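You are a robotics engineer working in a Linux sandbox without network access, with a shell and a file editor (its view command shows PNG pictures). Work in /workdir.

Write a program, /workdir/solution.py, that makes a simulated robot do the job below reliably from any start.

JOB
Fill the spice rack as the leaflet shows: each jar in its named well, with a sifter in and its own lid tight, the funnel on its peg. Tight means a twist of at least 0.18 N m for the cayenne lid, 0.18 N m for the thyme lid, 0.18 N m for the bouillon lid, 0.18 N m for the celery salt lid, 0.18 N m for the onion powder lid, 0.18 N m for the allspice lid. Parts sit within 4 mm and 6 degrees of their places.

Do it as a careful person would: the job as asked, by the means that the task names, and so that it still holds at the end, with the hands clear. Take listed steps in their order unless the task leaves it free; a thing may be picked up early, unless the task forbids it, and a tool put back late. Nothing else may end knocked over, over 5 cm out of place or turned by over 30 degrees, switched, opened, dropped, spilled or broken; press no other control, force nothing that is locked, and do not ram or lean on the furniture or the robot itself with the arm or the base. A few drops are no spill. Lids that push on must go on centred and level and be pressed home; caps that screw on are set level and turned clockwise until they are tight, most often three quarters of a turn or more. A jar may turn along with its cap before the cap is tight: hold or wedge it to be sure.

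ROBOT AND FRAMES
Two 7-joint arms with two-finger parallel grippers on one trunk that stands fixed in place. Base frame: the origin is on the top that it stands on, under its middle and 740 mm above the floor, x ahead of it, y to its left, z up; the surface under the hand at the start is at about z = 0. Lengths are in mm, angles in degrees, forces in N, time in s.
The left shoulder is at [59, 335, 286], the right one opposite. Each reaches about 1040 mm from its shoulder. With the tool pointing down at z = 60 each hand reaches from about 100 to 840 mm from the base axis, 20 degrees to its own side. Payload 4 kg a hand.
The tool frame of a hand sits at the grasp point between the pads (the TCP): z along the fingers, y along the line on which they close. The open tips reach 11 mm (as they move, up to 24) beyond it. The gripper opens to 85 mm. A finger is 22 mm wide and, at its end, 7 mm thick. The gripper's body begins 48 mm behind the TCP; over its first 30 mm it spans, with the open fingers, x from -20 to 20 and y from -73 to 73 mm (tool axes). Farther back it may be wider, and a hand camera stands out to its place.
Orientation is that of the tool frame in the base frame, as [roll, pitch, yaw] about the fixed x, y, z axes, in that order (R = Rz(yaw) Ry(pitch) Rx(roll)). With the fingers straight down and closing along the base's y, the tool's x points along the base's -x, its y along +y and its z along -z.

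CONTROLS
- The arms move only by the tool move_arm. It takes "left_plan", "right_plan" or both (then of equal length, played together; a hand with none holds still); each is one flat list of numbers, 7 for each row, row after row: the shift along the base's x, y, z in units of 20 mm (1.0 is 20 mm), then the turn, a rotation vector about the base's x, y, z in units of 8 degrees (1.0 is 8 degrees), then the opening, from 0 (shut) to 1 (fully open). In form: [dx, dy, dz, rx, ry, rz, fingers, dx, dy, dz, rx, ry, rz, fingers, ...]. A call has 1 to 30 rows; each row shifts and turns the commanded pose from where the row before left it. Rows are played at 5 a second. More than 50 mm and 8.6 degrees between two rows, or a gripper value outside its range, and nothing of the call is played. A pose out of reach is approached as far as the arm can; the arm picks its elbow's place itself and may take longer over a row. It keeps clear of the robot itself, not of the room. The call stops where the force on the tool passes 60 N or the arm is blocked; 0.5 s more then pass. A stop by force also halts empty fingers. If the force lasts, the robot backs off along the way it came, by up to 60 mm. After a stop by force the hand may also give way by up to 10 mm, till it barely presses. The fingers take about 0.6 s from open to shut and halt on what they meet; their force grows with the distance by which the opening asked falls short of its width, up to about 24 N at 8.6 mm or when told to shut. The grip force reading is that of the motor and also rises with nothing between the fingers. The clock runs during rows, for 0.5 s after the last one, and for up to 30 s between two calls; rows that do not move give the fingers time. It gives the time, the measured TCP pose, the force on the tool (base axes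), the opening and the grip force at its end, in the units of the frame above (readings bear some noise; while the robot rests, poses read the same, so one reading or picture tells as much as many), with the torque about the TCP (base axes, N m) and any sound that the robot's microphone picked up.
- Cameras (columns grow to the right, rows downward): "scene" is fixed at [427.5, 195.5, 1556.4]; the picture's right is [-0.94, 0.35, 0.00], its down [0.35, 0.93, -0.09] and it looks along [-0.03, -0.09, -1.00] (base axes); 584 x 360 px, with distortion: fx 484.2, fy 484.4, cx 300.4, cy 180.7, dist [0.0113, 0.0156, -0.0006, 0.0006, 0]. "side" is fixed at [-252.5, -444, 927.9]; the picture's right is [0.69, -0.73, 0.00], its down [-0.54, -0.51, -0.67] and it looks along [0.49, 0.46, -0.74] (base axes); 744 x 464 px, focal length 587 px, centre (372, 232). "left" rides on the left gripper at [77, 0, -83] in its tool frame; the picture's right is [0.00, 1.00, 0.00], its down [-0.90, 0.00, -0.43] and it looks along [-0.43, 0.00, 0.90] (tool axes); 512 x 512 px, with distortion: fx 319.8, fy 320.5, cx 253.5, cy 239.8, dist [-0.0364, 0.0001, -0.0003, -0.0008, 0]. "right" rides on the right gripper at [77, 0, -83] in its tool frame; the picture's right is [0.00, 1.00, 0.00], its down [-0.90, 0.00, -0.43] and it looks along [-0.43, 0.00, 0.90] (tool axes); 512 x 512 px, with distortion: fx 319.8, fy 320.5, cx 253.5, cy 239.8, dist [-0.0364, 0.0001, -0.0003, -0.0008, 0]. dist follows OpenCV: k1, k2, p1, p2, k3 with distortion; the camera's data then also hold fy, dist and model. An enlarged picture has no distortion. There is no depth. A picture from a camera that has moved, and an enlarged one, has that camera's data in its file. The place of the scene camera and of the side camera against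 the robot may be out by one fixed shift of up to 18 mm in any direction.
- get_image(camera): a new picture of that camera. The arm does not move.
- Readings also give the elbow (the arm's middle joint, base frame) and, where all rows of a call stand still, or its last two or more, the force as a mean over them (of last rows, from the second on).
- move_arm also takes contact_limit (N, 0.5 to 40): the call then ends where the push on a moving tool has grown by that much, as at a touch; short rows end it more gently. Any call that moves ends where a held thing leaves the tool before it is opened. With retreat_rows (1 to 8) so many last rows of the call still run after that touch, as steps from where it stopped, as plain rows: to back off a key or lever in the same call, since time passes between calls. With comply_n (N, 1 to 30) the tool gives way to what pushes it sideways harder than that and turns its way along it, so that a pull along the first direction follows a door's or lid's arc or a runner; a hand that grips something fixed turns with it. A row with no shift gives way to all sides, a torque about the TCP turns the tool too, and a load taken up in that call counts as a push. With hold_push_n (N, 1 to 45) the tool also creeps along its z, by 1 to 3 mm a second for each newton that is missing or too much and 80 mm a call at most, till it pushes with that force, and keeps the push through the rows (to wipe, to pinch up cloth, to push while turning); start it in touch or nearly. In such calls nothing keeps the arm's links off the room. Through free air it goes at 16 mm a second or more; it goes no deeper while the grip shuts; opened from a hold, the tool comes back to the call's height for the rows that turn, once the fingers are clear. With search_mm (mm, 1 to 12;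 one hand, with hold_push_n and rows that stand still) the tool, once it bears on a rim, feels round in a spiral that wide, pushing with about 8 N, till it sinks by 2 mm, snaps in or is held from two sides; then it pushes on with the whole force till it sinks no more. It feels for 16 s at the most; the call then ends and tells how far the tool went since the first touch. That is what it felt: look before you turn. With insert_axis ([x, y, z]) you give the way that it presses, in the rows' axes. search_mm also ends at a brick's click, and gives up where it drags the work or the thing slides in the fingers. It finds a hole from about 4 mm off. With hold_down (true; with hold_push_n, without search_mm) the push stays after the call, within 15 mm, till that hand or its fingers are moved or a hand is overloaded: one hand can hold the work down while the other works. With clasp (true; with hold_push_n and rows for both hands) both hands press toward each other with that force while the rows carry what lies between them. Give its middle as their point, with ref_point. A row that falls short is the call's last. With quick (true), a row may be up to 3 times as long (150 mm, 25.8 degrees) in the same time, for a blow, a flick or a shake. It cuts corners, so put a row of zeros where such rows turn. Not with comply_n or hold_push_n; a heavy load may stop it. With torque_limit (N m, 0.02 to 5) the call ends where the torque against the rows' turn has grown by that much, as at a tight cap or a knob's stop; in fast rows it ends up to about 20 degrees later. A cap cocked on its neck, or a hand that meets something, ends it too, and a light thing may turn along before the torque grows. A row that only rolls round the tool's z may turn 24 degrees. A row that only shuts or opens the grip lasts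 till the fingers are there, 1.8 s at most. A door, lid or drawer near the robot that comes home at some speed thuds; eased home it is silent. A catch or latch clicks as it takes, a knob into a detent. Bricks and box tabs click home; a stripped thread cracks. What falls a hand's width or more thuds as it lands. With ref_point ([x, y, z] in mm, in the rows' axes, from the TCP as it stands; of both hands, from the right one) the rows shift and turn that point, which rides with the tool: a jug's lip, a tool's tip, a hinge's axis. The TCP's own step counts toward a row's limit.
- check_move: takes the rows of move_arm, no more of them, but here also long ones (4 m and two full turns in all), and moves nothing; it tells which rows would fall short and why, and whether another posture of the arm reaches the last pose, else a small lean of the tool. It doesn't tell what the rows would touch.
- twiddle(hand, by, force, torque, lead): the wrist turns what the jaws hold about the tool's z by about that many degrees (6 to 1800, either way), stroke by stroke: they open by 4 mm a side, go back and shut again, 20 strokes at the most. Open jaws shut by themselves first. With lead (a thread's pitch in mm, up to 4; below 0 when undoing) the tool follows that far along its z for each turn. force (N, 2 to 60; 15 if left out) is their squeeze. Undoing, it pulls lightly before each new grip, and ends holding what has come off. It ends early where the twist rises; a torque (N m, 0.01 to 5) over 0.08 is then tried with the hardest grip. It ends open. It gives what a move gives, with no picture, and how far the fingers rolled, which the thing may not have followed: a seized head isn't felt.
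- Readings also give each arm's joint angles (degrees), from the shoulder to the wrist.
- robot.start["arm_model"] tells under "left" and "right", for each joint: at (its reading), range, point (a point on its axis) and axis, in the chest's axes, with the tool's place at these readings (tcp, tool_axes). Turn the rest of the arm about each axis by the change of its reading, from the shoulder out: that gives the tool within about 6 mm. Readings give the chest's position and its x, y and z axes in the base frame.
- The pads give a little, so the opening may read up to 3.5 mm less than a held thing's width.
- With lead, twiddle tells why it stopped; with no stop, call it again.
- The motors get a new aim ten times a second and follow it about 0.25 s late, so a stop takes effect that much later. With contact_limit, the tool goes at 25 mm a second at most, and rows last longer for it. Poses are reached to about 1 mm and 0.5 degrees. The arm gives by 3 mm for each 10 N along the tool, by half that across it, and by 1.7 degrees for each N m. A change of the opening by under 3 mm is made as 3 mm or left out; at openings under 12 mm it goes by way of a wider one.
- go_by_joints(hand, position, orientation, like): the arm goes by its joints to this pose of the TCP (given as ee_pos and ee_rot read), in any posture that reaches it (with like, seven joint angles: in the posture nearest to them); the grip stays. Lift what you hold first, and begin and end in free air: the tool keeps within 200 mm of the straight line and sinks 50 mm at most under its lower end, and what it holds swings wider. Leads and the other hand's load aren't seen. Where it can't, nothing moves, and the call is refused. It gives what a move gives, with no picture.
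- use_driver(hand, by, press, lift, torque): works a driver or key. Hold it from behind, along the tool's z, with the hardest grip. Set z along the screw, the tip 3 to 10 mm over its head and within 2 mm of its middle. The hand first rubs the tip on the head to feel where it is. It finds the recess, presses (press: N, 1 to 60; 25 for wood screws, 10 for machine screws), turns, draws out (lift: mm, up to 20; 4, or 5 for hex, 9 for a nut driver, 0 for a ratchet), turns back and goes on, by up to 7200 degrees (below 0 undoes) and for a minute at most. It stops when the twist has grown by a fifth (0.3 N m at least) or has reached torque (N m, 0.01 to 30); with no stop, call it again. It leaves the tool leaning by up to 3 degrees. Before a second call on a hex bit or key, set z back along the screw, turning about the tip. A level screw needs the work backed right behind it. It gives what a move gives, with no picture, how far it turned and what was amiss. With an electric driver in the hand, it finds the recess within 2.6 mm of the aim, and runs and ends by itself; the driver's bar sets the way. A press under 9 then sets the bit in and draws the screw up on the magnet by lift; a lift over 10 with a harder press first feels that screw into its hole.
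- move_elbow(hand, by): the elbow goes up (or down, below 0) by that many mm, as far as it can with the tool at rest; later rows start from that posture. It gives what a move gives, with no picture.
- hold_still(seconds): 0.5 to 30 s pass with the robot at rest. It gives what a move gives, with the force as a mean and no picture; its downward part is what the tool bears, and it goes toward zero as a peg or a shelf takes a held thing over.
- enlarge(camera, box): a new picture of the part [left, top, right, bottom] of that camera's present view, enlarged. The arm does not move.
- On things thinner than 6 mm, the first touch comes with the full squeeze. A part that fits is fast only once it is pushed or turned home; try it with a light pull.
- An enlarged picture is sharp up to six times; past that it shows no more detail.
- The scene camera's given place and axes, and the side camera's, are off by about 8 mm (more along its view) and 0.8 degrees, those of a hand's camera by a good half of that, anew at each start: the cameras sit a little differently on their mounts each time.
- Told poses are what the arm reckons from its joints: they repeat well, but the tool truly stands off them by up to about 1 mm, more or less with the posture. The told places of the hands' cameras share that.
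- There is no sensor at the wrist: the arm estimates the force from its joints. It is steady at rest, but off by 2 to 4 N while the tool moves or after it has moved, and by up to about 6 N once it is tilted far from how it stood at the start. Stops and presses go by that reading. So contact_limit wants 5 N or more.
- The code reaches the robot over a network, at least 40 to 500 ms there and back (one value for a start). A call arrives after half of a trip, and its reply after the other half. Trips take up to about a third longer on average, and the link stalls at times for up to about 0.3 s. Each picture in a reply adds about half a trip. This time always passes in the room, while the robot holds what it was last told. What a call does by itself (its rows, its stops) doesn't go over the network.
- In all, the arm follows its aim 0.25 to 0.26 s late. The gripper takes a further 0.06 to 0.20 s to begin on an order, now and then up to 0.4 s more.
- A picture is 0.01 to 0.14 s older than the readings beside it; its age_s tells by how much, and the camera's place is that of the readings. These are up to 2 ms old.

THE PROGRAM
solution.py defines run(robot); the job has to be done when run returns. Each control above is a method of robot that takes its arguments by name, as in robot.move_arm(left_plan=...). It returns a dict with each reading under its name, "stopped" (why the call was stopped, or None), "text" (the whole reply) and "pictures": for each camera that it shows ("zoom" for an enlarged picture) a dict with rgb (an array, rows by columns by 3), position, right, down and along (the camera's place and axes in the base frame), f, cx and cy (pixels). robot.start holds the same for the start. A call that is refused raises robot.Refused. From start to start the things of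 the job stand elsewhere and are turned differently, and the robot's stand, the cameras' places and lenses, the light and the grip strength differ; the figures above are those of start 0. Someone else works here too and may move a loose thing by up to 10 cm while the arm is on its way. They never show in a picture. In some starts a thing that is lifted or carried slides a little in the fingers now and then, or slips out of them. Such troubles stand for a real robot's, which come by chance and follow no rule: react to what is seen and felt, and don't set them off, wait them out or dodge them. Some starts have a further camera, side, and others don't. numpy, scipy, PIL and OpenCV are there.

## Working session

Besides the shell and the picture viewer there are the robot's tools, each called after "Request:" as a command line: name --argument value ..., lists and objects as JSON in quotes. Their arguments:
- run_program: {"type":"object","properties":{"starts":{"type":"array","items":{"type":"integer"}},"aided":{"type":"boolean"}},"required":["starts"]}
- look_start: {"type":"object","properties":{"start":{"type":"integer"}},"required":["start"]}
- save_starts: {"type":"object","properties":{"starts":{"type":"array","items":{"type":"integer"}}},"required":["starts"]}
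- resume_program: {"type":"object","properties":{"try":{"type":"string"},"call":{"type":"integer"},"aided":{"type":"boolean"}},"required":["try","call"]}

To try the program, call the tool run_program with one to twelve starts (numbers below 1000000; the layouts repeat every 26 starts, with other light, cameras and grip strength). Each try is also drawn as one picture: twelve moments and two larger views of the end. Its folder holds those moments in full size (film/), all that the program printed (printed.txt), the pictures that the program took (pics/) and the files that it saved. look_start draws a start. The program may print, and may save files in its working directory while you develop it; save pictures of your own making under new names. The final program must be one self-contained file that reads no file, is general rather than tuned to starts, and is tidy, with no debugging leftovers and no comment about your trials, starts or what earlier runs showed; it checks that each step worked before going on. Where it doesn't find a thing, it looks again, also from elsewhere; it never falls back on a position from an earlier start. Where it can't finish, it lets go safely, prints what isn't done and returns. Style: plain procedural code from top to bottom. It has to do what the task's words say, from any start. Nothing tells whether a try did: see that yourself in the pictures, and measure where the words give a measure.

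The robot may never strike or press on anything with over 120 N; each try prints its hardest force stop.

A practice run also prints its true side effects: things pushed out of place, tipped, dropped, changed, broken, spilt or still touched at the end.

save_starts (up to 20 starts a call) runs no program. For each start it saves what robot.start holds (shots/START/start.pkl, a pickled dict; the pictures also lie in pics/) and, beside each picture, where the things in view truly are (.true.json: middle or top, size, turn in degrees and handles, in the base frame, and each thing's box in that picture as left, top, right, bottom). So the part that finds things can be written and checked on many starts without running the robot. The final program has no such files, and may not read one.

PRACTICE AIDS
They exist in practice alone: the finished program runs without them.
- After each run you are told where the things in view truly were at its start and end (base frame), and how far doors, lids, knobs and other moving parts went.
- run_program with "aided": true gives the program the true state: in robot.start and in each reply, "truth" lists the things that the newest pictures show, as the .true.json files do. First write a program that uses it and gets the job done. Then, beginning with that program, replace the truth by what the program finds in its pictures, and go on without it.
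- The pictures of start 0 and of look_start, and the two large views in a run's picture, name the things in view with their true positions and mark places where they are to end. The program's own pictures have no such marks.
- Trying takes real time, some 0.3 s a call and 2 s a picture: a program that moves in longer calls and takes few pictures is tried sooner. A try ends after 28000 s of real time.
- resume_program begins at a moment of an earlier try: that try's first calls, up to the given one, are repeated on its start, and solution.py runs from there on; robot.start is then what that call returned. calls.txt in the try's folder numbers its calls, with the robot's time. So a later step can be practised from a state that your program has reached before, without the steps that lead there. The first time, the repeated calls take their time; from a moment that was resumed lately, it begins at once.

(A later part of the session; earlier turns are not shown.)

```bash
cd /workdir; cat src/1_model.py src/2_vision.py
```

```text
"""Fill the spice rack: jars into their wells, sifters in, lids tight, funnel on its peg.

Lengths are in mm and angles in degrees. A place on the table is (x, y, yaw), a tool pose is
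(position, rotation matrix). Everything is found with the two hand cameras.
"""
import functools
import itertools

import cv2
import numpy as np
from scipy.optimize import least_squares
from scipy.spatial.transform import Rotation

# ---------------------------------------------------------------------------------------------
# The parts and the robot
# ---------------------------------------------------------------------------------------------

# In the leaflet's order: colour of label and lid, colour of the spice, and the well's middle and
# rim height in the rack's frame (x toward the peg, y toward the high row).
SPICES = {
    "bouillon": ("yellow", "yellow", (38, 48, 62)),
    "thyme": ("green", "olive", (-32, 48, 62)),
    "cayenne": ("red", "red", (-102, 48, 62)),
    "allspice": ("orange", "brown", (38, -30, 30)),
    "onion powder": ("purple", "pale", (-32, -30, 30)),
    "celery salt": ("blue", "pale", (-102, -30, 30)),
}
WELL_HALF, WELL_DEPTH = 22.7, 18
PEG, PEG_RADIUS, PEG_TOP = (108, -30, 12), 8, 52
JAR_HALF, JAR_HEIGHT, JAR_SHOULDER, NECK_RADIUS, SPICE_LEVEL = 22, 82, 70, 18, 74
LABEL_FACE, LABEL_HALF, LABEL_FOOT, LABEL_TOP = 22.2, 18.6, 21, 61
SIFTER_RADIUS, SIFTER_HEIGHT, PLUG_RADIUS, HOLE_RING, HOLE_RADIUS = 18.5, 15, 14.9, 9.2, 2.1
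LID_RADIUS, LID_HEIGHT = 22.3, 21
FUNNEL_RADIUS, FUNNEL_HEIGHT, SPOUT_BORE = 26.3, 50, 4.4

# Each kind as a column: half the side of a square one, the radius of a round one, the height.
SHAPES = {"jar": (JAR_HALF, 0, JAR_HEIGHT), "sifter": (0, SIFTER_RADIUS, SIFTER_HEIGHT),
          "lid": (0, LID_RADIUS, LID_HEIGHT), "funnel": (0, FUNNEL_RADIUS, FUNNEL_HEIGHT)}

# The round kinds as stacks of cones, each with the radius and height of its two ends.
PROFILES = {"sifter": [((PLUG_RADIUS, 0), (PLUG_RADIUS, 7.5)), ((SIFTER_RADIUS, 7.5), (SIFTER_RADIUS, SIFTER_HEIGHT))],
            "lid": [((LID_RADIUS, 0), (LID_RADIUS, LID_HEIGHT))],
            "funnel": [((FUNNEL_RADIUS, 0), (6.6, 27)), ((6.6, 27), (5.6, FUNNEL_HEIGHT))]}

# The pitch of each kind when it lies on its side or is propped up, and the tilt from which it falls back on its foot.
LYING = {"jar": 90, "sifter": 90, "lid": 90, "funnel": 113}
PROPPED = {"jar": (30, 60), "sifter": (30, 60, 135), "lid": (30, 60), "funnel": (55, 140)}
RIGHTING = {"jar": 17, "sifter": 35, "lid": 35, "funnel": 40}

# How each kind is taken: the finger tips' height on it, the opening on the way down, its width there.
GRIPS = {"jar": (50, 62, 44), "sifter": (9, 54, 36.8), "lid": (10.5, 62, 44.7), "funnel": (36, 40, 12.8)}
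FIRST_LOOK, LAST_LOOK = 110, 45
LEANS = (-45, -30, -15, 0, 15, 30, 45, 60)

# In a tight spot each kind may also be taken this much deeper, and this far off its middle.
LEEWAY = {"jar": ((7, -3, -13), (0, -16, 16)), "sifter": ((7, 0), (0, -5, 5)),
          "lid": ((7, 1, -4), (0, -6, 6)), "funnel": ((7, 0), (0, -5, 5))}

# How each kind is fitted: its seat's height over the jar's foot, how far over the seat it meets
# the rim, how far over that it is aimed from, and the force in N that presses it home.
FITS = {"jar": (0, WELL_DEPTH, 55, 10), "sifter": (74.5, 7.5, 50, 25), "lid": (76.5, 13, 70, 10), "funnel": (0, 40, 60, 6)}
BELOW = {"sifter": "jar", "lid": "sifter"}
NUDGES = [np.array([[radius * np.cos(angle), radius * np.sin(angle), 0] for angle in np.arange(count) * 2 * np.pi / count])
          for radius, count in ((0, 1), (0, 1), (1.2, 5), (2.3, 8))]

# The lids: their order, the thread, the wrist's turn in one stroke and at least in all, and the twist in N m.
LID_ORDER = ("allspice", "onion powder", "celery salt", "bouillon", "thyme", "cayenne")
THREAD_LEAD, THREAD_DEPTH, STROKE, LEAST_TURN, TORQUE = 3, 5, 100, 240, 0.3

# Colours as (hue range, saturation range) in the plane of log(R/G) and log(G/B), once the
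# table's wood has been balanced to WOOD.
WOOD = np.array([191.5, 160.5, 112.0])
COLOURS = {
    "red": ((-15, 28), (0.45, 9)),
    "orange": ((28, 60), (0.72, 9)),
    "yellow": ((64, 100), (0.6, 9)),
    "green": ((112, 175), (0.25, 9)),
    "blue": ((-170, -100), (0.25, 9)),
    "purple": ((-90, -20), (0.25, 9)),
    "olive": ((76, 125), (0.24, 0.7)),
    "brown": ((18, 49), (0.22, 0.7)),
    "pale": ((45, 125), (0.06, 0.23)),
    "white": ((-181, 181), (0, 0.15)),
}

# How things differ from the wood in log(R/G), log(G/B) and log brightness: each label and spice,
# the sifters, and the funnel's outside and inside. Beside these last, what is darker than SHADOW is shadow.
SHADOW = -0.25
PLAIN_TINTS = {"sifter": (-0.13, -0.26, 0.18), "funnel": (-0.07, -0.16, -0.1), "mouth": (-0.15, -0.33, -0.1)}
TINTS = {
    "bouillon": ((0.13, 0.87, -0.65), (0.06, 0.56, -0.1)),
    "thyme": ((-0.43, 0.21, -0.9), (-0.12, 0.14, -0.4)),
    "cayenne": ((0.8, -0.09, -0.9), (0.74, 0.01, -0.54)),
    "allspice": ((0.6, 0.42, -0.9), (0.16, -0.01, -0.7)),
    "onion powder": ((0.22, -0.6, -0.85), (-0.11, -0.11, 0.24)),
    "celery salt": ((-0.33, -0.69, -0.85), (-0.13, -0.13, 0.13)),
}

HANDS = ("left", "right")
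FULL_OPENING = 85
UPPER_ARM, FOREARM, WRIST = 421, 314, 310
CAMERA = (77, 0, -83)

# What is known at the moment: the robot's readings, the cameras' mounts and where things are.
world = {}


def spin(yaw):
    c, s = np.cos(np.radians(yaw)), np.sin(np.radians(yaw))
    return np.array([[c, -s, 0], [s, c, 0], [0, 0, 1]])


def turn(vector):
    return Rotation.from_rotvec(vector, degrees=True).as_matrix()


def wrap(angle, period=360):
    return (angle + period / 2) % period - period / 2


def placed(points, place):
    """Points of a thing's own frame in the base frame."""
    return np.asarray(points, float) @ spin(place[2]).T + [place[0], place[1], 0]


def grid(*axes):
    return np.stack(np.meshgrid(*axes, indexing="ij"), -1).reshape(-1, len(axes)).astype(float)


def tip_reach(opening):
    """How far the finger tips stand beyond the TCP; they swing forward as they close."""
    return np.sqrt(57.5 ** 2 - (opening / 2 - 5.7) ** 2) - 33


def gripper_boxes(opening):
    """The gripper as boxes (x range, y range, z range) in the tool frame."""
    pad, tip = opening / 2, tip_reach(opening)
    finger = [((-11, 11), (pad, pad + 7), (tip - 8, tip)),
              ((-11, 11), (pad, pad + 14), (tip - 40, tip - 8)),
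              ((-15, 15), (pad + 2, pad + 31), (tip - 57, tip - 40)),
              ((-15, 15), (pad + 10, max(pad + 33, 58)), (-55, tip - 57)),
              ((-15, 15), (40, max(pad + 33, 68)), (-85, -55))]
    mirrored = [(x, (-y[1], -y[0]), z) for x, y, z in finger]
    body = [((-20, 20), (-42, 42), (-100, -48)),
            ((-55, -30), (-20, 20), (-120, -82)),
            ((62, 100), (-15, 15), (-116, -83)),
            ((35, 80), (-47, 47), (-168, -137))]
    return finger + mirrored + body


# ---------------------------------------------------------------------------------------------
# Pictures
# ---------------------------------------------------------------------------------------------

def wood_colour(pictures):
    """The commonest warm colour in these pictures, which is the table's."""
    rgb = np.vstack([p["rgb"][:280:3, ::3].reshape(-1, 3) for p in pictures]).astype(float)
    rgb = rgb[(rgb.max(1) < 250) & (rgb.min(1) > 25)]
    ratios = np.log(rgb[:, :2] / rgb[:, 1:])
    steps = np.array([0.01, 0.015])
    edges = [np.arange(0.03, 0.4, steps[0]), np.arange(0.15, 0.7, steps[1])]
    counts = cv2.GaussianBlur(np.histogramdd(ratios, edges)[0], (0, 0), 1.5)
    i, j = np.unravel_index(counts.argmax(), counts.shape)
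    peak = np.array([edges[0][i], edges[1][j]]) + steps / 2
    near = (abs(ratios - peak) < 3.2 * steps).all(1)
    return np.median(rgb[near], 0) if near.any() else WOOD


def mounted(view, mount):
    """The view with its camera moved by mount: a shift and a turn in the camera's own axes."""
    place, axes = view["told"]
    return dict(view, place=place + axes @ mount[:3], axes=axes @ turn(mount[3:]))


def project(view, points):
    q = (np.asarray(points, float) - view["place"]) @ view["axes"]
    depth = np.maximum(q[..., 2], 0.01)
    x, y = q[..., 0] / depth, q[..., 1] / depth
    k1, k2, p1, p2, k3 = view["dist"]
    r = np.minimum(x * x + y * y, 3)
    gain = 1 + r * (k1 + r * (k2 + r * k3))
    xy = np.clip(x * y, -3, 3)
    u = x * gain + 2 * p1 * xy + p2 * (r + 2 * np.minimum(x * x, 3))
    v = y * gain + 2 * p2 * xy + p1 * (r + 2 * np.minimum(y * y, 3))
    return np.clip(np.stack([u, v], -1) * view["focal"] + view["centre"], -9000, 9000)


def sample(image, pixels):
    """Interpolated values of an image at an array of pixel positions; 0 outside."""
    flat = pixels.reshape(-1, 2).astype(np.float32)
    rows = np.pad(flat, ((0, -len(flat) % 512), (0, 0))).reshape(-1, 512, 2)
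    values = cv2.remap(image.astype(np.float32, copy=False), rows, None, cv2.INTER_LINEAR)
    return values.reshape(-1, *image.shape[2:])[:len(flat)].reshape(pixels.shape[:-1] + image.shape[2:])


def in_sight(view, points):
    return sample(view["open"], project(view, points)) > 0.9


def make_view(picture, wood, mount, tool, opening):
    """A hand camera's picture with its geometry, its colour maps and what the fingers leave open."""
    rgb = cv2.GaussianBlur(picture["rgb"].astype(np.float32), (0, 0), 0.7)
    rgb *= (WOOD / wood).astype(np.float32)
    axes = Rotation.from_matrix(np.array([picture[k] for k in ("right", "down", "along")]).T)
    view = mounted({"rgb": rgb, "told": (np.array(picture["position"], float), axes.as_matrix()),
                    "focal": np.array([picture["f"], picture.get("fy", picture["f"])]),
                    "centre": np.array([picture["cx"], picture["cy"]]),
                    "dist": picture.get("dist", np.zeros(5))}, mount)
    log = np.log(rgb + 12)
    a, b = log[..., 0] - log[..., 1] - 0.02, log[..., 1] - log[..., 2] - 0.07
    hue, saturation = np.degrees(np.arctan2(b, a)), np.hypot(a, b)
    for colour, (hues, saturations) in COLOURS.items():
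        view[colour] = (hue > hues[0]) & (hue <= hues[1]) & (saturation >= saturations[0]) & (saturation < saturations[1])
    view["white"] &= rgb[..., 1] > 70
    hidden = np.zeros(rgb.shape[:2], np.uint8)
    for box in gripper_boxes(opening)[:11]:
        corners = project(view, grid(*box) @ tool[1].T + tool[0])
        cv2.fillConvexPoly(hidden, cv2.convexHull(corners.astype(np.int32)), 1)
    hidden[[0, -1]] = hidden[:, [0, -1]] = 1
    view["open"] = cv2.dilate(hidden, np.ones((9, 9), np.uint8)) == 0
    return view


def table_cells(view, z, step):
    """A level grid at height z under the view, with each cell's pixel."""
    half = min(1.5 * (view["place"][2] - z), 650)
    middle = view["place"][:2] + np.clip(0.8 * view["axes"][:2, 2] * view["place"][2], -300, 300)
    span = np.arange(-half, half, step)
    cells = grid(middle[0] + span, middle[1] + span, [z]).reshape(len(span), len(span), 3)
    return cells, np.vstack([project(view, rows).astype(np.float32) for rows in np.array_split(cells, 16)])


def peaks(score, least, spacing):
    """Indices of the local maxima of a map, best first."""
    smooth = cv2.GaussianBlur(score, (0, 0), 1.0)
    top = cv2.dilate(smooth, np.ones((2 * spacing + 1,) * 2, np.uint8))
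    found = []
    for cell in sorted(np.argwhere((smooth >= top) & (score > least)), key=lambda c: -smooth[tuple(c)]):
        if all(abs(cell - other).max() > spacing for other in found):
            found.append(cell)
    return [tuple(cell) for cell in found]


def ring_kernel(inner, outer, step):
    span = np.arange(-int(outer / step), int(outer / step) + 1) * step
    radius = np.hypot(span[:, None], span)
    kernel = ((radius >= inner) & (radius <= outer)).astype(np.float32)
    return kernel / kernel.sum()


def disc_seeds(view, colour, cells, pixels, radius, step):
    """Middles of level discs of that colour and radius."""
    patch = sample(view[colour] & view["open"], pixels)
    inside = cv2.filter2D(patch, -1, ring_kernel(0, radius, step))
    outside = cv2.filter2D(patch, -1, ring_kernel(radius + 12, radius + 22, step))
    score = np.where(inside > 0.4, inside - 0.7 * outside, 0).astype(np.float32)
    return [cells[cell][:2] for cell in peaks(score, 0.33, int(18 / step))[:14]]


# ---------------------------------------------------------------------------------------------
# Fitting outlines to edges. An outline is an array with a row for each point on it: the point,
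# its tangent, a point inside the shape, and the colour change that marks the inside (zeros: any).
# ---------------------------------------------------------------------------------------------

BRIGHTER = np.array([0.2, 0.2, 0.6])
DARKER = np.array([-0.33, -0.33, -0.33])
ANY = np.zeros(3)


def richer(colour):
    hue = np.radians(np.mean(COLOURS[colour][0]))
    return np.array([np.cos(hue), np.sin(hue) - np.cos(hue), -np.sin(hue)])


def outline(points, tangents, inside, cue):
    return np.stack(np.broadcast_arrays(points, tangents, np.asarray(inside, float), cue), 1)


def segment(start, end, inside, cue, count):
    start, end = np.array(start, float), np.array(end, float)
    points = start + np.linspace(0.12, 0.88, count)[:, None] * (end - start)
    return outline(points, (end - start) / np.linalg.norm(end - start), inside, cue)


def rectangle(middle, half_x, half_y, cue, counts):
    corners = [np.add(middle, (x * half_x, y * half_y, 0)) for x, y in ((-1, -1), (1, -1), (1, 1), (-1, 1))]
    return np.vstack([segment(corners[i], corners[(i + 1) % 4], middle, cue, counts[i % 2]) for i in range(4)])


def arc(radius, z, cue, middle=0, half=180, count=36):
    angles = np.radians(middle + half * (2 * (np.arange(count) + 0.5) / count - 1))
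    out = np.stack([np.cos(angles), np.sin(angles), 0 * angles], 1)
    return outline(radius * out + [0, 0, z], np.cross([0, 0, 1], out), (0, 0, z), cue)


def moved(shape, shift):
    return shape + np.outer([1, 0, 1, 0], shift)


def posed(points, pose):
    """Points of a thing's frame at the pose (x, y, z, roll, pitch, yaw)."""
    return points @ (spin(pose[5]) @ turn([pose[3], pose[4], 0])).T + pose[:3]


def standing(place, z=0):
    return np.array([place[0], place[1], z, 0, 0, place[2]], float)


@functools.cache
def cones(kind):
    return [np.vstack([arc(radius, z, ANY, count=20)[:, 0] for radius, z in ends]) for ends in PROFILES[kind]]


@functools.cache
def body_points(kind):
    """Points all round a thing, in its own frame."""
    if kind == "jar":
        return grid(*[np.linspace(-JAR_HALF, JAR_HALF, 5)] * 2, np.linspace(0, JAR_HEIGHT, 5))
    return np.vstack(cones(kind))


def middle_of(kind, pose):
    return posed(np.array([0, 0, SHAPES[kind][2] / 2]), pose)


def lowest(kind, pose):
    return posed(body_points(kind), pose)[:, 2].min()


def footing(kind, pose):
    """The spot under a thing's middle on which it rests."""
    return np.r_[middle_of(kind, pose)[:2], lowest(kind, pose)]
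< truncated lines 333-476 >
... middle of the leaflet's foot, with its y pointing to the wall, and a score from 0 to 1."""
    step, best = 5, (0.0, None)
    span = np.arange(-600, 601, step)
    along, across = np.meshgrid(np.arange(-260, 261, step), np.arange(-30, 31, step), indexing="ij")
    parts = [(across >= 10) & (abs(along) < 195), (across <= -10) & (abs(along) < 195),
             (abs(across) <= 10) & (along > 220), (abs(across) <= 10) & (along < -220)]
    for yaw in rack[2] + np.r_[-40:41:2, 140:221:2]:
        cells = placed(grid(span, span[90:], [0]), (*rack[:2], yaw)).reshape(len(span), -1, 3)[:, 40:115]
        pixels = [project(view, cells) for view in views]
        seen = sum(sample(view["open"], p) for view, p in zip(views, pixels))
        white = sum(sample(view["white"] & view["open"], p) for view, p in zip(views, pixels)) / np.maximum(seen, 0.01)
        other = np.minimum(seen, 1) * (1 - white)
        paper, front, end, other_end = (cv2.filter2D(image, -1, (part / part.sum()).astype(np.float32))
                                        for image, part in zip((white, other, other, other), parts))
        score = (paper * front * (1 + end + other_end) / 3)[70:-70]
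        cell = np.unravel_index(score.argmax(), score.shape)
        if score[cell] > best[0]:
            best = (score[cell], np.array([*cells[70:-70][cell][:2], yaw]))
    return best


def peg_outline():
    plate = [(76, -80, 12), (140, -80, 12), (140, 80, 12), (76, 80, 12)]
    return np.vstack([segment(plate[i], plate[i + 1], PEG, ANY, count) for i, count in enumerate((6, 14, 6))]
                     + [moved(arc(PEG_RADIUS, 0, DARKER, count=16), PEG)])


def lid_outline(camera, colour):
    near = bearing(camera)
    if np.hypot(*camera[:2]) < 1.2 * LID_RADIUS:
        return arc(LID_RADIUS - 0.4, LID_HEIGHT - 0.6, richer(colour))
    half = np.degrees(np.arccos(LID_RADIUS / np.hypot(*camera[:2])))
    return np.vstack([arc(LID_RADIUS - 0.4, LID_HEIGHT - 0.6, richer(colour), near + 180, 180 - half, 26),
                      arc(LID_RADIUS, 0.3, richer(colour), near, half, 20)])


def sifter_outline(camera):
    near = bearing(camera)
    return np.vstack([arc(SIFTER_RADIUS, SIFTER_HEIGHT, BRIGHTER, near + 180, 115, 30),
                      arc(SIFTER_RADIUS, SIFTER_HEIGHT, BRIGHTER, near, 65, 10)])


def hole_middles():
    return np.vstack([(0, 0, SIFTER_HEIGHT), arc(HOLE_RING, SIFTER_HEIGHT, ANY, count=8)[:, 0]])


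def holes_outline():
    return np.vstack([moved(arc(HOLE_RADIUS, 0, DARKER, count=8), middle) for middle in hole_middles()])


def funnel_outline():
    return np.vstack([arc(FUNNEL_RADIUS, 1, ANY), arc(SPOUT_BORE, FUNNEL_HEIGHT, DARKER, count=12)])


def faces_toward(camera):
    """Yaws of the jar's four faces, each with how squarely the camera sees its outside."""
    views = [(yaw, (camera - [0, 0, 41]) @ spin(yaw) - [JAR_HALF, 0, 0]) for yaw in (0, 90, 180, 270)]
    return [(yaw, ray[0] / np.linalg.norm(ray)) for yaw, ray in views]


def jar_label(yaw):
    """The corners of the label on a jar's face: first the lower two, then the upper two."""
    return grid([LABEL_FOOT, LABEL_TOP], [-LABEL_HALF, LABEL_HALF], [LABEL_FACE])[:, ::-1] @ spin(yaw).T


def jar_outline(camera, cue):
    """The labels' edges: all of those that face the camera, and the tops of the others through the glass."""
    parts = []
    for yaw, facing in faces_toward(camera):
        low, high = np.split(jar_label(yaw), 2)
        middle = (low + high).mean(0) / 2
        if facing > 0.1:
            parts += [segment(*high, middle, cue, 12), segment(*low, middle, cue, 8)]
            parts += [segment(low[i], high[i], middle, cue, 7) for i in (0, 1)]
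        else:
            parts.append(segment(*high, middle, ANY, 8))
    return np.vstack(parts)


def patches(kind, spice, camera, lying):
    """A thing as convex patches of one tint each, in the order in which they hide each other."""
    if kind != "jar":
        mouth = [(arc(FUNNEL_RADIUS - 1.5, 0, ANY, count=20)[:, 0], PLAIN_TINTS["mouth"])] * bool(kind == "funnel" and camera[2] < 0)
        return [(points, TINTS[spice][0] if spice else PLAIN_TINTS[kind]) for points in cones(kind)] + mouth
    label, filling = np.array(TINTS[spice])
    fronts, backs = ([yaw for yaw, facing in faces_toward(camera) if side * facing > 0] for side in (1, -1))
    glass = [(grid([-21, 21], [-21, 21], [0, 66]), (-0.02, -0.02, -0.2))]
    glass += [(jar_label(yaw), (-0.05, -0.05, -1.1)) for yaw in backs]
    contents, labels = grid([-18, 18], [-18, 18], [4, 63]), [(jar_label(yaw), label) for yaw in fronts]
    if lying:
        neck = np.vstack([arc(16, z, ANY, count=12)[:, 0] for z in (63, JAR_HEIGHT)])
        lettering = 0.5 * label - (0, 0, 0.6) if SPICES[spice][0] == "yellow" else 0.3 * label - (0.08, 0.15, -0.15)
        return ([(neck, (-0.04, -0.03, -0.25))] + glass + [(contents, 0.9 * filling - (0, 0, 0.35))] + labels
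                + [(grid([LABEL_FACE], [-15, 15], [40, 50]) @ spin(yaw).T, lettering) for yaw in fronts])
    return glass + [(contents, 0.55 * filling - (0, 0, 0.65)), (contents[1::2], 0.7 * filling - (0.03, 0.05, 0.2)),
                    (arc(15.5, SPICE_LEVEL, ANY, count=12)[:, 0], filling)] + labels


def paint_sums(view, kind, spice, poses, reach):
    """For each pose, shifted by up to reach steps of 2 mm, what picture and paint have in common and in all."""
    camera, weight = view["place"], np.float32([1, 1, 0.5])
    corners = np.vstack([posed(body_points(kind), pose) for pose in poses])
    level = corners[:, 2].max() - 8

    def flat(points):
        return camera[:2] + (points - camera)[:, :2] * (camera[2] - level) / (camera[2] - np.minimum(points[:, 2:], level + 8))

    corner, size = flat(corners).min(0) - 6, (np.ptp(flat(corners), axis=0) / 2).astype(int) + 6
    cells = grid(*(corner[i] + 0.5 + 2 * np.arange(-reach, size[i] + reach) for i in (0, 1)), [level])
    pixels = project(view, cells.reshape(*size + 2 * reach, 3))
    seen, log = sample(view["open"], pixels), np.log(sample(view["rgb"], pixels) + 12)
    sums = np.zeros((len(poses), 2, 2 * reach + 1, 2 * reach + 1))
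    if seen.mean() < 0.2:
        return sums
    light = np.maximum(log.mean(2) - np.percentile(log.mean(2)[seen > 0.5], 60), -np.inf if spice else SHADOW)
    tints = np.dstack([log[..., 0] - log[..., 1] - 0.17, log[..., 1] - log[..., 2] - 0.33, light]) * weight * seen[..., None]
    for i, pose in enumerate(poses):
        canvas = np.zeros((*2 * size, 4), np.float32)
        for points, tint in patches(kind, spice, camera_from(view, pose), pose[4] != 0):
            hull = cv2.convexHull((16 * (flat(posed(points, pose)) - corner)[:, ::-1]).astype(np.int32))
            cv2.fillConvexPoly(canvas, hull, (*np.multiply(tint, weight).tolist(), 1), shift=4)
        canvas = cv2.resize(canvas, None, fx=0.5, fy=0.5, interpolation=cv2.INTER_AREA)
        painted, counts = cv2.GaussianBlur(canvas[..., :3], (0, 0), 0.6), cv2.dilate(canvas[..., 3], np.ones((5, 5)))
        common, of_picture, of_paint = (cv2.matchTemplate(image, template, cv2.TM_CCORR) for image, template in (
            (tints, painted), ((tints ** 2).sum(2), counts), (seen, (painted ** 2).sum(2))))
        sums[i] = common, of_picture + np.maximum(of_paint, 0.7 * (painted ** 2).sum())
    return sums


def score_of(match):
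    return match[1]


def match_paint(views, kind, spice, poses, search):
    """Match a painted thing to the pictures near these poses: the best pose and its likeness, about 1 if true."""
    reach = int(search / 2)
    sums = sum(paint_sums(view, kind, spice, poses, reach) for view in views)
    likeness = 2.2 * sums[:, 0] / (sums[:, 1] + 1e-6)
    i, *cell = np.unravel_index(likeness.argmax(), likeness.shape)
    return poses[i] + [*2 * (np.array(cell) - reach), 0, 0, 0, 0], float(likeness.max())


def silhouette(view, kind, pose):
    """The outline of a round thing against what lies behind it."""
    parts, pieces = cones(kind), []
    hulls = [project(view, posed(points, pose)).astype(np.float32) for points in parts]
    for points, pixels in zip(parts, hulls):
        corners = points[cv2.convexHull(pixels, returnPoints=False)[:, 0]]
        pieces += [segment(start, end, points.mean(0), ANY, int(np.linalg.norm(end - start) / 6) + 1)
                   for start, end in zip(corners, np.roll(corners, 1, 0))]
    shape = np.vstack(pieces)
    depths = [max(cv2.pointPolygonTest(cv2.convexHull(pixels), point.tolist(), True) for pixels in hulls)
              for point in project(view, posed(shape[:, 0], pose))]
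    return shape[np.array(depths) < 0.3]


def match_resting(views, kind, spice, spot, propped=False):
    """The best pose of a thing that rests near a spot, flat, on its side or perhaps propped up, and how sure that is."""
    ways = [(0, range(0, 90 if kind == "jar" else 1, 9))] + [(180, [0])] * (kind == "sifter")
    ways += [(pitch, range(0, 360, 15)) for pitch in (LYING[kind], *PROPPED[kind] * propped)]
    levels = (0, 14, 28) + (-WELL_DEPTH,) * (kind == "jar") if spot[2] > 0 else (0,)
    matches = []
    for pitch, yaws in ways:
        pose, _ = max((match_paint(views, kind, spice, [resting(kind, spot + [0, 0, level], pitch, yaw) for yaw in yaws], 22)
                       for level in levels), key=score_of)
        nearer = footing(kind, pose) + grid([0], [0], (0, -5, 5) if spot[2] > 0 else [0])
        pose, score = max((match_paint(views, kind, spice, [resting(kind, foot, pitch, pose[5] + yaw) for yaw in range(-9, 10, 3)], 6)
                           for foot in nearer), key=score_of)
        if kind == "sifter" and pitch % 180 == 0:
            fits = [measure(view, kind, spice, pose, (8, 8, 0, 0, 0, 0), 6)[1] for view in views]
        elif kind != "jar":
            fits = [fit_outline(view, silhouette(view, kind, pose), pose, (3, 3, 1, 0, 5, 5), 3.5)[1] for view in views]
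        else:
            fits = [score]
        matches.append((pose, (score + np.mean(fits)) / 2 - 0.04 * (pitch in PROPPED[kind])))
    return max(matches, key=score_of)


def brightness(view, points):
    return np.log(sample(view["rgb"], project(view, points)).mean(-1) + 12)


def match_holes(view, pose, reach):
    """Shift and turn a sifter's pose until its nine holes lie on dark spots; also gives their contrast."""
    span = np.arange(-reach, reach + 0.1, 0.8)
    shifts, best = grid(span, span, [0]), (pose, 0.0)
    between = np.vstack([arc(radius, SIFTER_HEIGHT, ANY, count=8)[:, 0] for radius in (4.6, 14)])
    for yaw in range(0, 45, 6):
        dark, light = (brightness(view, posed(shifts[:, None] + points @ spin(yaw).T, pose))
                       for points in (hole_middles(), between))
        contrast = np.percentile(light, 25, axis=1) - (dark.mean(1) + np.percentile(dark, 75, axis=1)) / 2
        i = contrast.argmax()
        if contrast[i] > best[1]:
            best = (np.array([*posed(shifts[i], pose), *pose[3:5] @ spin(yaw)[:2, :2], pose[5] + yaw]), contrast[i])
    return best


def measure(view, kind, spice, pose, doubt, reach):
    """A thing's pose from its edges, starting at a pose near it, and the share of them that fit."""
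    camera = camera_from(view, pose)
    if kind == "jar":
        pose, _ = fit_outline(view, jar_outline(camera, richer(SPICES[spice][0])), pose, doubt, reach)
        return fit_outline(view, jar_outline(camera, ANY), pose, doubt, 1)
    if kind == "lid":
        return fit_outline(view, lid_outline(camera, SPICES[spice][0]), pose, doubt, reach, 0.08)
    if kind == "funnel":
        return fit_outline(view, funnel_outline(), pose, doubt, reach, 0.035)
    if camera[2] < 0:
        return fit_outline(view, arc(PLUG_RADIUS - 0.8, 0, BRIGHTER), pose, doubt, reach)
    if np.linalg.norm(camera) < 260:
        turned, contrast = match_holes(view, pose, reach)
        if contrast > 0.2:
            return fit_outline(view, holes_outline(), turned, (*doubt[:3], *[max(doubt[3:5])] * 2, 5), 0.8)
    return fit_outline(view, sifter_outline(camera), pose, doubt, reach)


def hollowness(view, pose):
    """The share of a lid's top that is darker just inside the rim, as its open end is."""
    inside, rim = (brightness(view, posed(arc(radius, LID_HEIGHT, ANY)[:, 0], pose)) for radius in (16.5, 20.8))
    return np.mean(inside < rim - 0.15)


def funnel_contrast(view, pose):
    """The share of a funnel's rim that is darker than the table beside it, if its bore is darker still."""
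    inside, outside = (brightness(view, posed(arc(radius, z, ANY)[:, 0], pose)) for radius, z in ((21, 4), (32, 0)))
    bore = brightness(view, posed(np.array([[0, 0, FUNNEL_HEIGHT]]), pose))[0]
    return np.mean(inside < outside - 0.06) * (bore < np.median(inside) - 0.15)


def funnel_seeds(view, cells, pixels, step):
    """Dark dots of the size of the spout's bore, each over a dim disc."""
    patch = np.log(sample(view["rgb"][..., 2].copy(), pixels) + 12)
    dot = cv2.morphologyEx(patch, cv2.MORPH_CLOSE, (ring_kernel(0, 6.5, step) > 0).astype(np.uint8)) - patch
    dot = cv2.filter2D(dot * (sample(view["open"], pixels) > 0.9), -1, ring_kernel(0, 2.5, step))
    score = dot - 4 * cv2.filter2D(dot, -1, ring_kernel(7, 20, step))
    seeds = [cells[cell][:2] for cell in peaks(score, 0.15, int(10 / step))[:60]]
    return [seed for seed in seeds if funnel_contrast(view, standing((*seed, 0))) > 0.5]


def recognise(view, kind, spice, place, yaws):
    """The pose of a thing that stands on the table near a place, and how sure that is, about 1 at best."""
    if kind == "jar":
        return match_paint([view], kind, spice, [standing((*place[:2], yaw)) for yaw in yaws], 22)
    pose, fit = measure(view, kind, spice, standing((*place[:2], 0)), (8, 8, 0, 0, 0, 0), 3 if kind == "funnel" else 6)
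    _, radius, height = SHAPES[kind]
    if kind == "funnel":
        likeness = funnel_contrast(view, pose)
    else:
        likeness = share(view, SPICES[spice][0] if spice else "white", posed(arc(0.82 * radius, height, ANY)[:, 0], pose))
    return pose, fit * min(likeness / 0.75, 1)


def find_things(view):
    """All that looks like one of the loose things in this view, each with its score."""
    step = 2.0
    high, low = (table_cells(view, z, step) for z in (SPICE_LEVEL, 16))
    seeds = {("sifter", None): disc_seeds(view, "white", *low, SIFTER_RADIUS, step),
             ("funnel", None): funnel_seeds(view, *table_cells(view, FUNNEL_HEIGHT, step), step)}
    for spice, (colour, filling, _) in SPICES.items():
        seeds["jar", spice] = disc_seeds(view, filling, *high, 17, step)
        seeds["lid", spice] = disc_seeds(view, colour, *low, LID_RADIUS, step)
    found = []
    for (kind, spice), places in seeds.items():
        for place in places:
            pose, score = recognise(view, kind, spice, place, np.arange(0, 90, 9))
            if score > 0.55:
                found.append({"kind": kind, "spice": spice, "pose": pose, "score": score, "camera": view["place"]})
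    return found
```

```bash
cd /workdir; sed -n 180,330p src/2_vision.py
```

```text
def footing(kind, pose):
    """The spot under a thing's middle on which it rests."""
    return np.r_[middle_of(kind, pose)[:2], lowest(kind, pose)]


def centred(kind, middle, pitch, yaw):
    """The pose of a thing with its middle at that point."""
    pose = np.array([0, 0, 0, 0, pitch, yaw], float)
    return pose + [*(middle - middle_of(kind, pose)), 0, 0, 0]


def resting(kind, spot, pitch, yaw):
    """The pose of a thing with its middle over a spot on which it rests."""
    pose = centred(kind, spot, pitch, yaw)
    return pose + [0, 0, spot[2] - lowest(kind, pose), 0, 0, 0]


def turned_over(kind, pose):
    return centred(kind, middle_of(kind, pose), wrap(pose[4] + 180), pose[5])


def body(thing):
    return posed(body_points(thing["kind"]), thing["pose"])


def hiding(view, shapes):
    """The view without the parts that these convex sets of points cover."""
    hidden = np.zeros(view["open"].shape, np.uint8)
    for points in shapes:
        cv2.fillConvexPoly(hidden, cv2.convexHull(project(view, points).astype(np.int32)), 1)
    return dict(view, open=view["open"] & (cv2.dilate(hidden, np.ones((7, 7), np.uint8)) == 0))


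def find_edges(view, shape, pose, reach):
    """For each outline point the nearest strong edge within reach pixels: pixel, normal, strength."""
    pixels, ahead, inside = (project(view, posed(p, pose))
                             for p in (shape[:, 0], shape[:, 0] + shape[:, 1], shape[:, 2]))
    normals = (ahead - pixels)[:, ::-1] * [1, -1]
    normals /= np.linalg.norm(normals, axis=1, keepdims=True) + 1e-9
    normals *= np.where(((pixels - inside) * normals).sum(1) < 0, -1, 1)[:, None]
    steps = np.arange(-np.ceil(reach) - 1.5, np.ceil(reach) + 1.6, 0.5)
    profile = sample(view["rgb"], pixels[:, None] + steps[:, None] * normals[:, None])
    change = (profile[:, :-4] - profile[:, 4:]) / (profile.mean(1, keepdims=True) + 12)
    cue = shape[:, 3]
    response = np.where(cue.any(1)[:, None], (change * cue[:, None]).sum(2), np.linalg.norm(change, axis=2) / 1.7)
    steps = steps[2:-2]
    before, here, after = response[:, :-2], response[:, 1:-1], response[:, 2:]
    crest = np.where((here >= before) & (here > after), here, 0)
    best = (crest * np.exp(-0.5 * (steps[1:-1] / reach) ** 2)).argmax(1)
    rows = np.arange(len(best))
    before, here, after = before[rows, best], here[rows, best], after[rows, best]
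    offset = steps[best + 1] + 0.25 * np.clip((before - after) / np.minimum(before - 2 * here + after, -1e-6), -2, 2)
    return pixels + offset[:, None] * normals, normals, crest[rows, best] * (sample(view["open"], pixels) > 0.9)


def edge_misses(view, shape, pose, edges):
    return ((project(view, posed(shape[:, 0], pose)) - edges[0]) * edges[1]).sum(1)


def fit_outline(view, shape, pose, doubt, reach, weakest=0.05):
    """Move a thing's pose until its outline lies on the picture's edges.

    doubt says how far off each of the six figures may be (0: fixed), reach how far in mm to look
    for edges at first. Gives the pose and the share of the visible outline that found its edge.
    """
    pose, doubt = np.array(pose, float), np.array(doubt, float)
    free, guess = doubt > 0, pose.copy()
    pixels_per_mm = view["focal"][0] / np.linalg.norm(posed(shape[:, 0].mean(0), pose) - view["place"])
    reach = max(reach * pixels_per_mm, 2.0)
    for width in (reach, max(reach * 0.6, 2.0), max(reach * 0.3, 1.5), 1.5):
        edges = find_edges(view, shape, pose, width)
        good = edges[2] > weakest
        if good.sum() < 8:
            return pose, 0.0
        weights = np.sqrt(np.minimum(edges[2] / (4 * weakest), 1)) * good
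        for _ in range(4):
            misses = edge_misses(view, shape, pose, edges)
            slopes = np.array([edge_misses(view, shape, pose + 0.05 * step, edges) - misses
                               for step in np.eye(6)[free]]).T / 0.05
            trust = weights ** 2 / (1 + (misses / (0.4 * width)) ** 2) / width ** 2
            normal = slopes.T @ (slopes * trust[:, None]) + np.diag(doubt[free] ** -2)
            pull = slopes.T @ (trust * misses) + (pose - guess)[free] / doubt[free] ** 2
            pose[free] -= np.linalg.solve(normal, pull)
    on_edge = good & (abs(edge_misses(view, shape, pose, edges)) < max(1.0, 0.6 * pixels_per_mm))
    seen = in_sight(view, posed(shape[:, 0], pose)).sum()
    return pose, on_edge.sum() / max(seen, min(0.4 * len(shape), 30))


def share(view, colour, points):
    """The share of the visible points that have this colour."""
    pixels = project(view, points)
    seen = sample(view["open"], pixels)
    return (sample(view[colour], pixels) * seen).sum(-1) / np.maximum(seen.sum(-1), 0.3 * seen.shape[-1])


def camera_from(view, pose):
    """The camera's position in a thing's own frame."""
    return (view["place"] - pose[:3]) @ spin(pose[5]) @ turn([pose[3], pose[4], 0])


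def bearing(vector):
    return np.degrees(np.arctan2(vector[1], vector[0]))


# ---------------------------------------------------------------------------------------------
# Finding the things
# ---------------------------------------------------------------------------------------------

def label_middle(spice):
    return np.add(SPICES[spice][2], (0, -35.1, 0))


def rack_outline(empty_wells=tuple(SPICES)):
    parts = [rectangle(label_middle(s), 30.8, 6.9, richer(SPICES[s][0]), (8, 3)) for s in SPICES]
    parts += [rectangle(SPICES[s][2], WELL_HALF, WELL_HALF, DARKER, (4, 4)) for s in empty_wells]
    return np.vstack(parts)


def label_points(spice):
    return label_middle(spice) + grid(np.linspace(-28, 28, 8), [-4, 4], [0])


def find_rack(view):
    """The rack's place from its row of coloured labels, with a score from 0 to 1."""
    best = (0.0, None)
    yaws = np.arange(0, 360, 3.0)
    spins = np.array([spin(yaw) for yaw in yaws])
    for spice in ("thyme", "cayenne", "onion powder", "celery salt"):
        middle = label_middle(spice)
        cells, pixels = table_cells(view, middle[2], 3)
        patch = cv2.morphologyEx(sample(view[SPICES[spice][0]], pixels), cv2.MORPH_CLOSE, np.ones((3, 3)))
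        _, _, stats, centres = cv2.connectedComponentsWithStats((patch > 0.4).astype(np.uint8))
        for area, (column, row) in zip(stats[1:, 4], centres[1:]):
            if 35 < area < 190:
                seed = cells[int(round(row)), int(round(column))]
                origins = seed - spins @ middle
                shares = [sample(view[SPICES[s][0]], project(view, origins[:, None] + label_points(s) @ spins.transpose(0, 2, 1))).mean(1)
                          for s in SPICES]
                scores = np.minimum(shares, 0.7).mean(0) / 0.7
                i = scores.argmax()
                if scores[i] > best[0]:
                    best = (scores[i], np.array([*origins[i, :2], yaws[i]]))
    return best


def find_leaflet(views, rack):
    """The middle of the leaflet's foot, with its y pointing to the wall, and a score from 0 to 1."""
    step, best = 5, (0.0, None)
    span = np.arange(-600, 601, step)
    along, across = np.meshgrid(np.arange(-260, 261, step), np.arange(-30, 31, step), indexing="ij")
    parts = [(across >= 10) & (abs(along) < 195), (across <= -10) & (abs(along) < 195),
```

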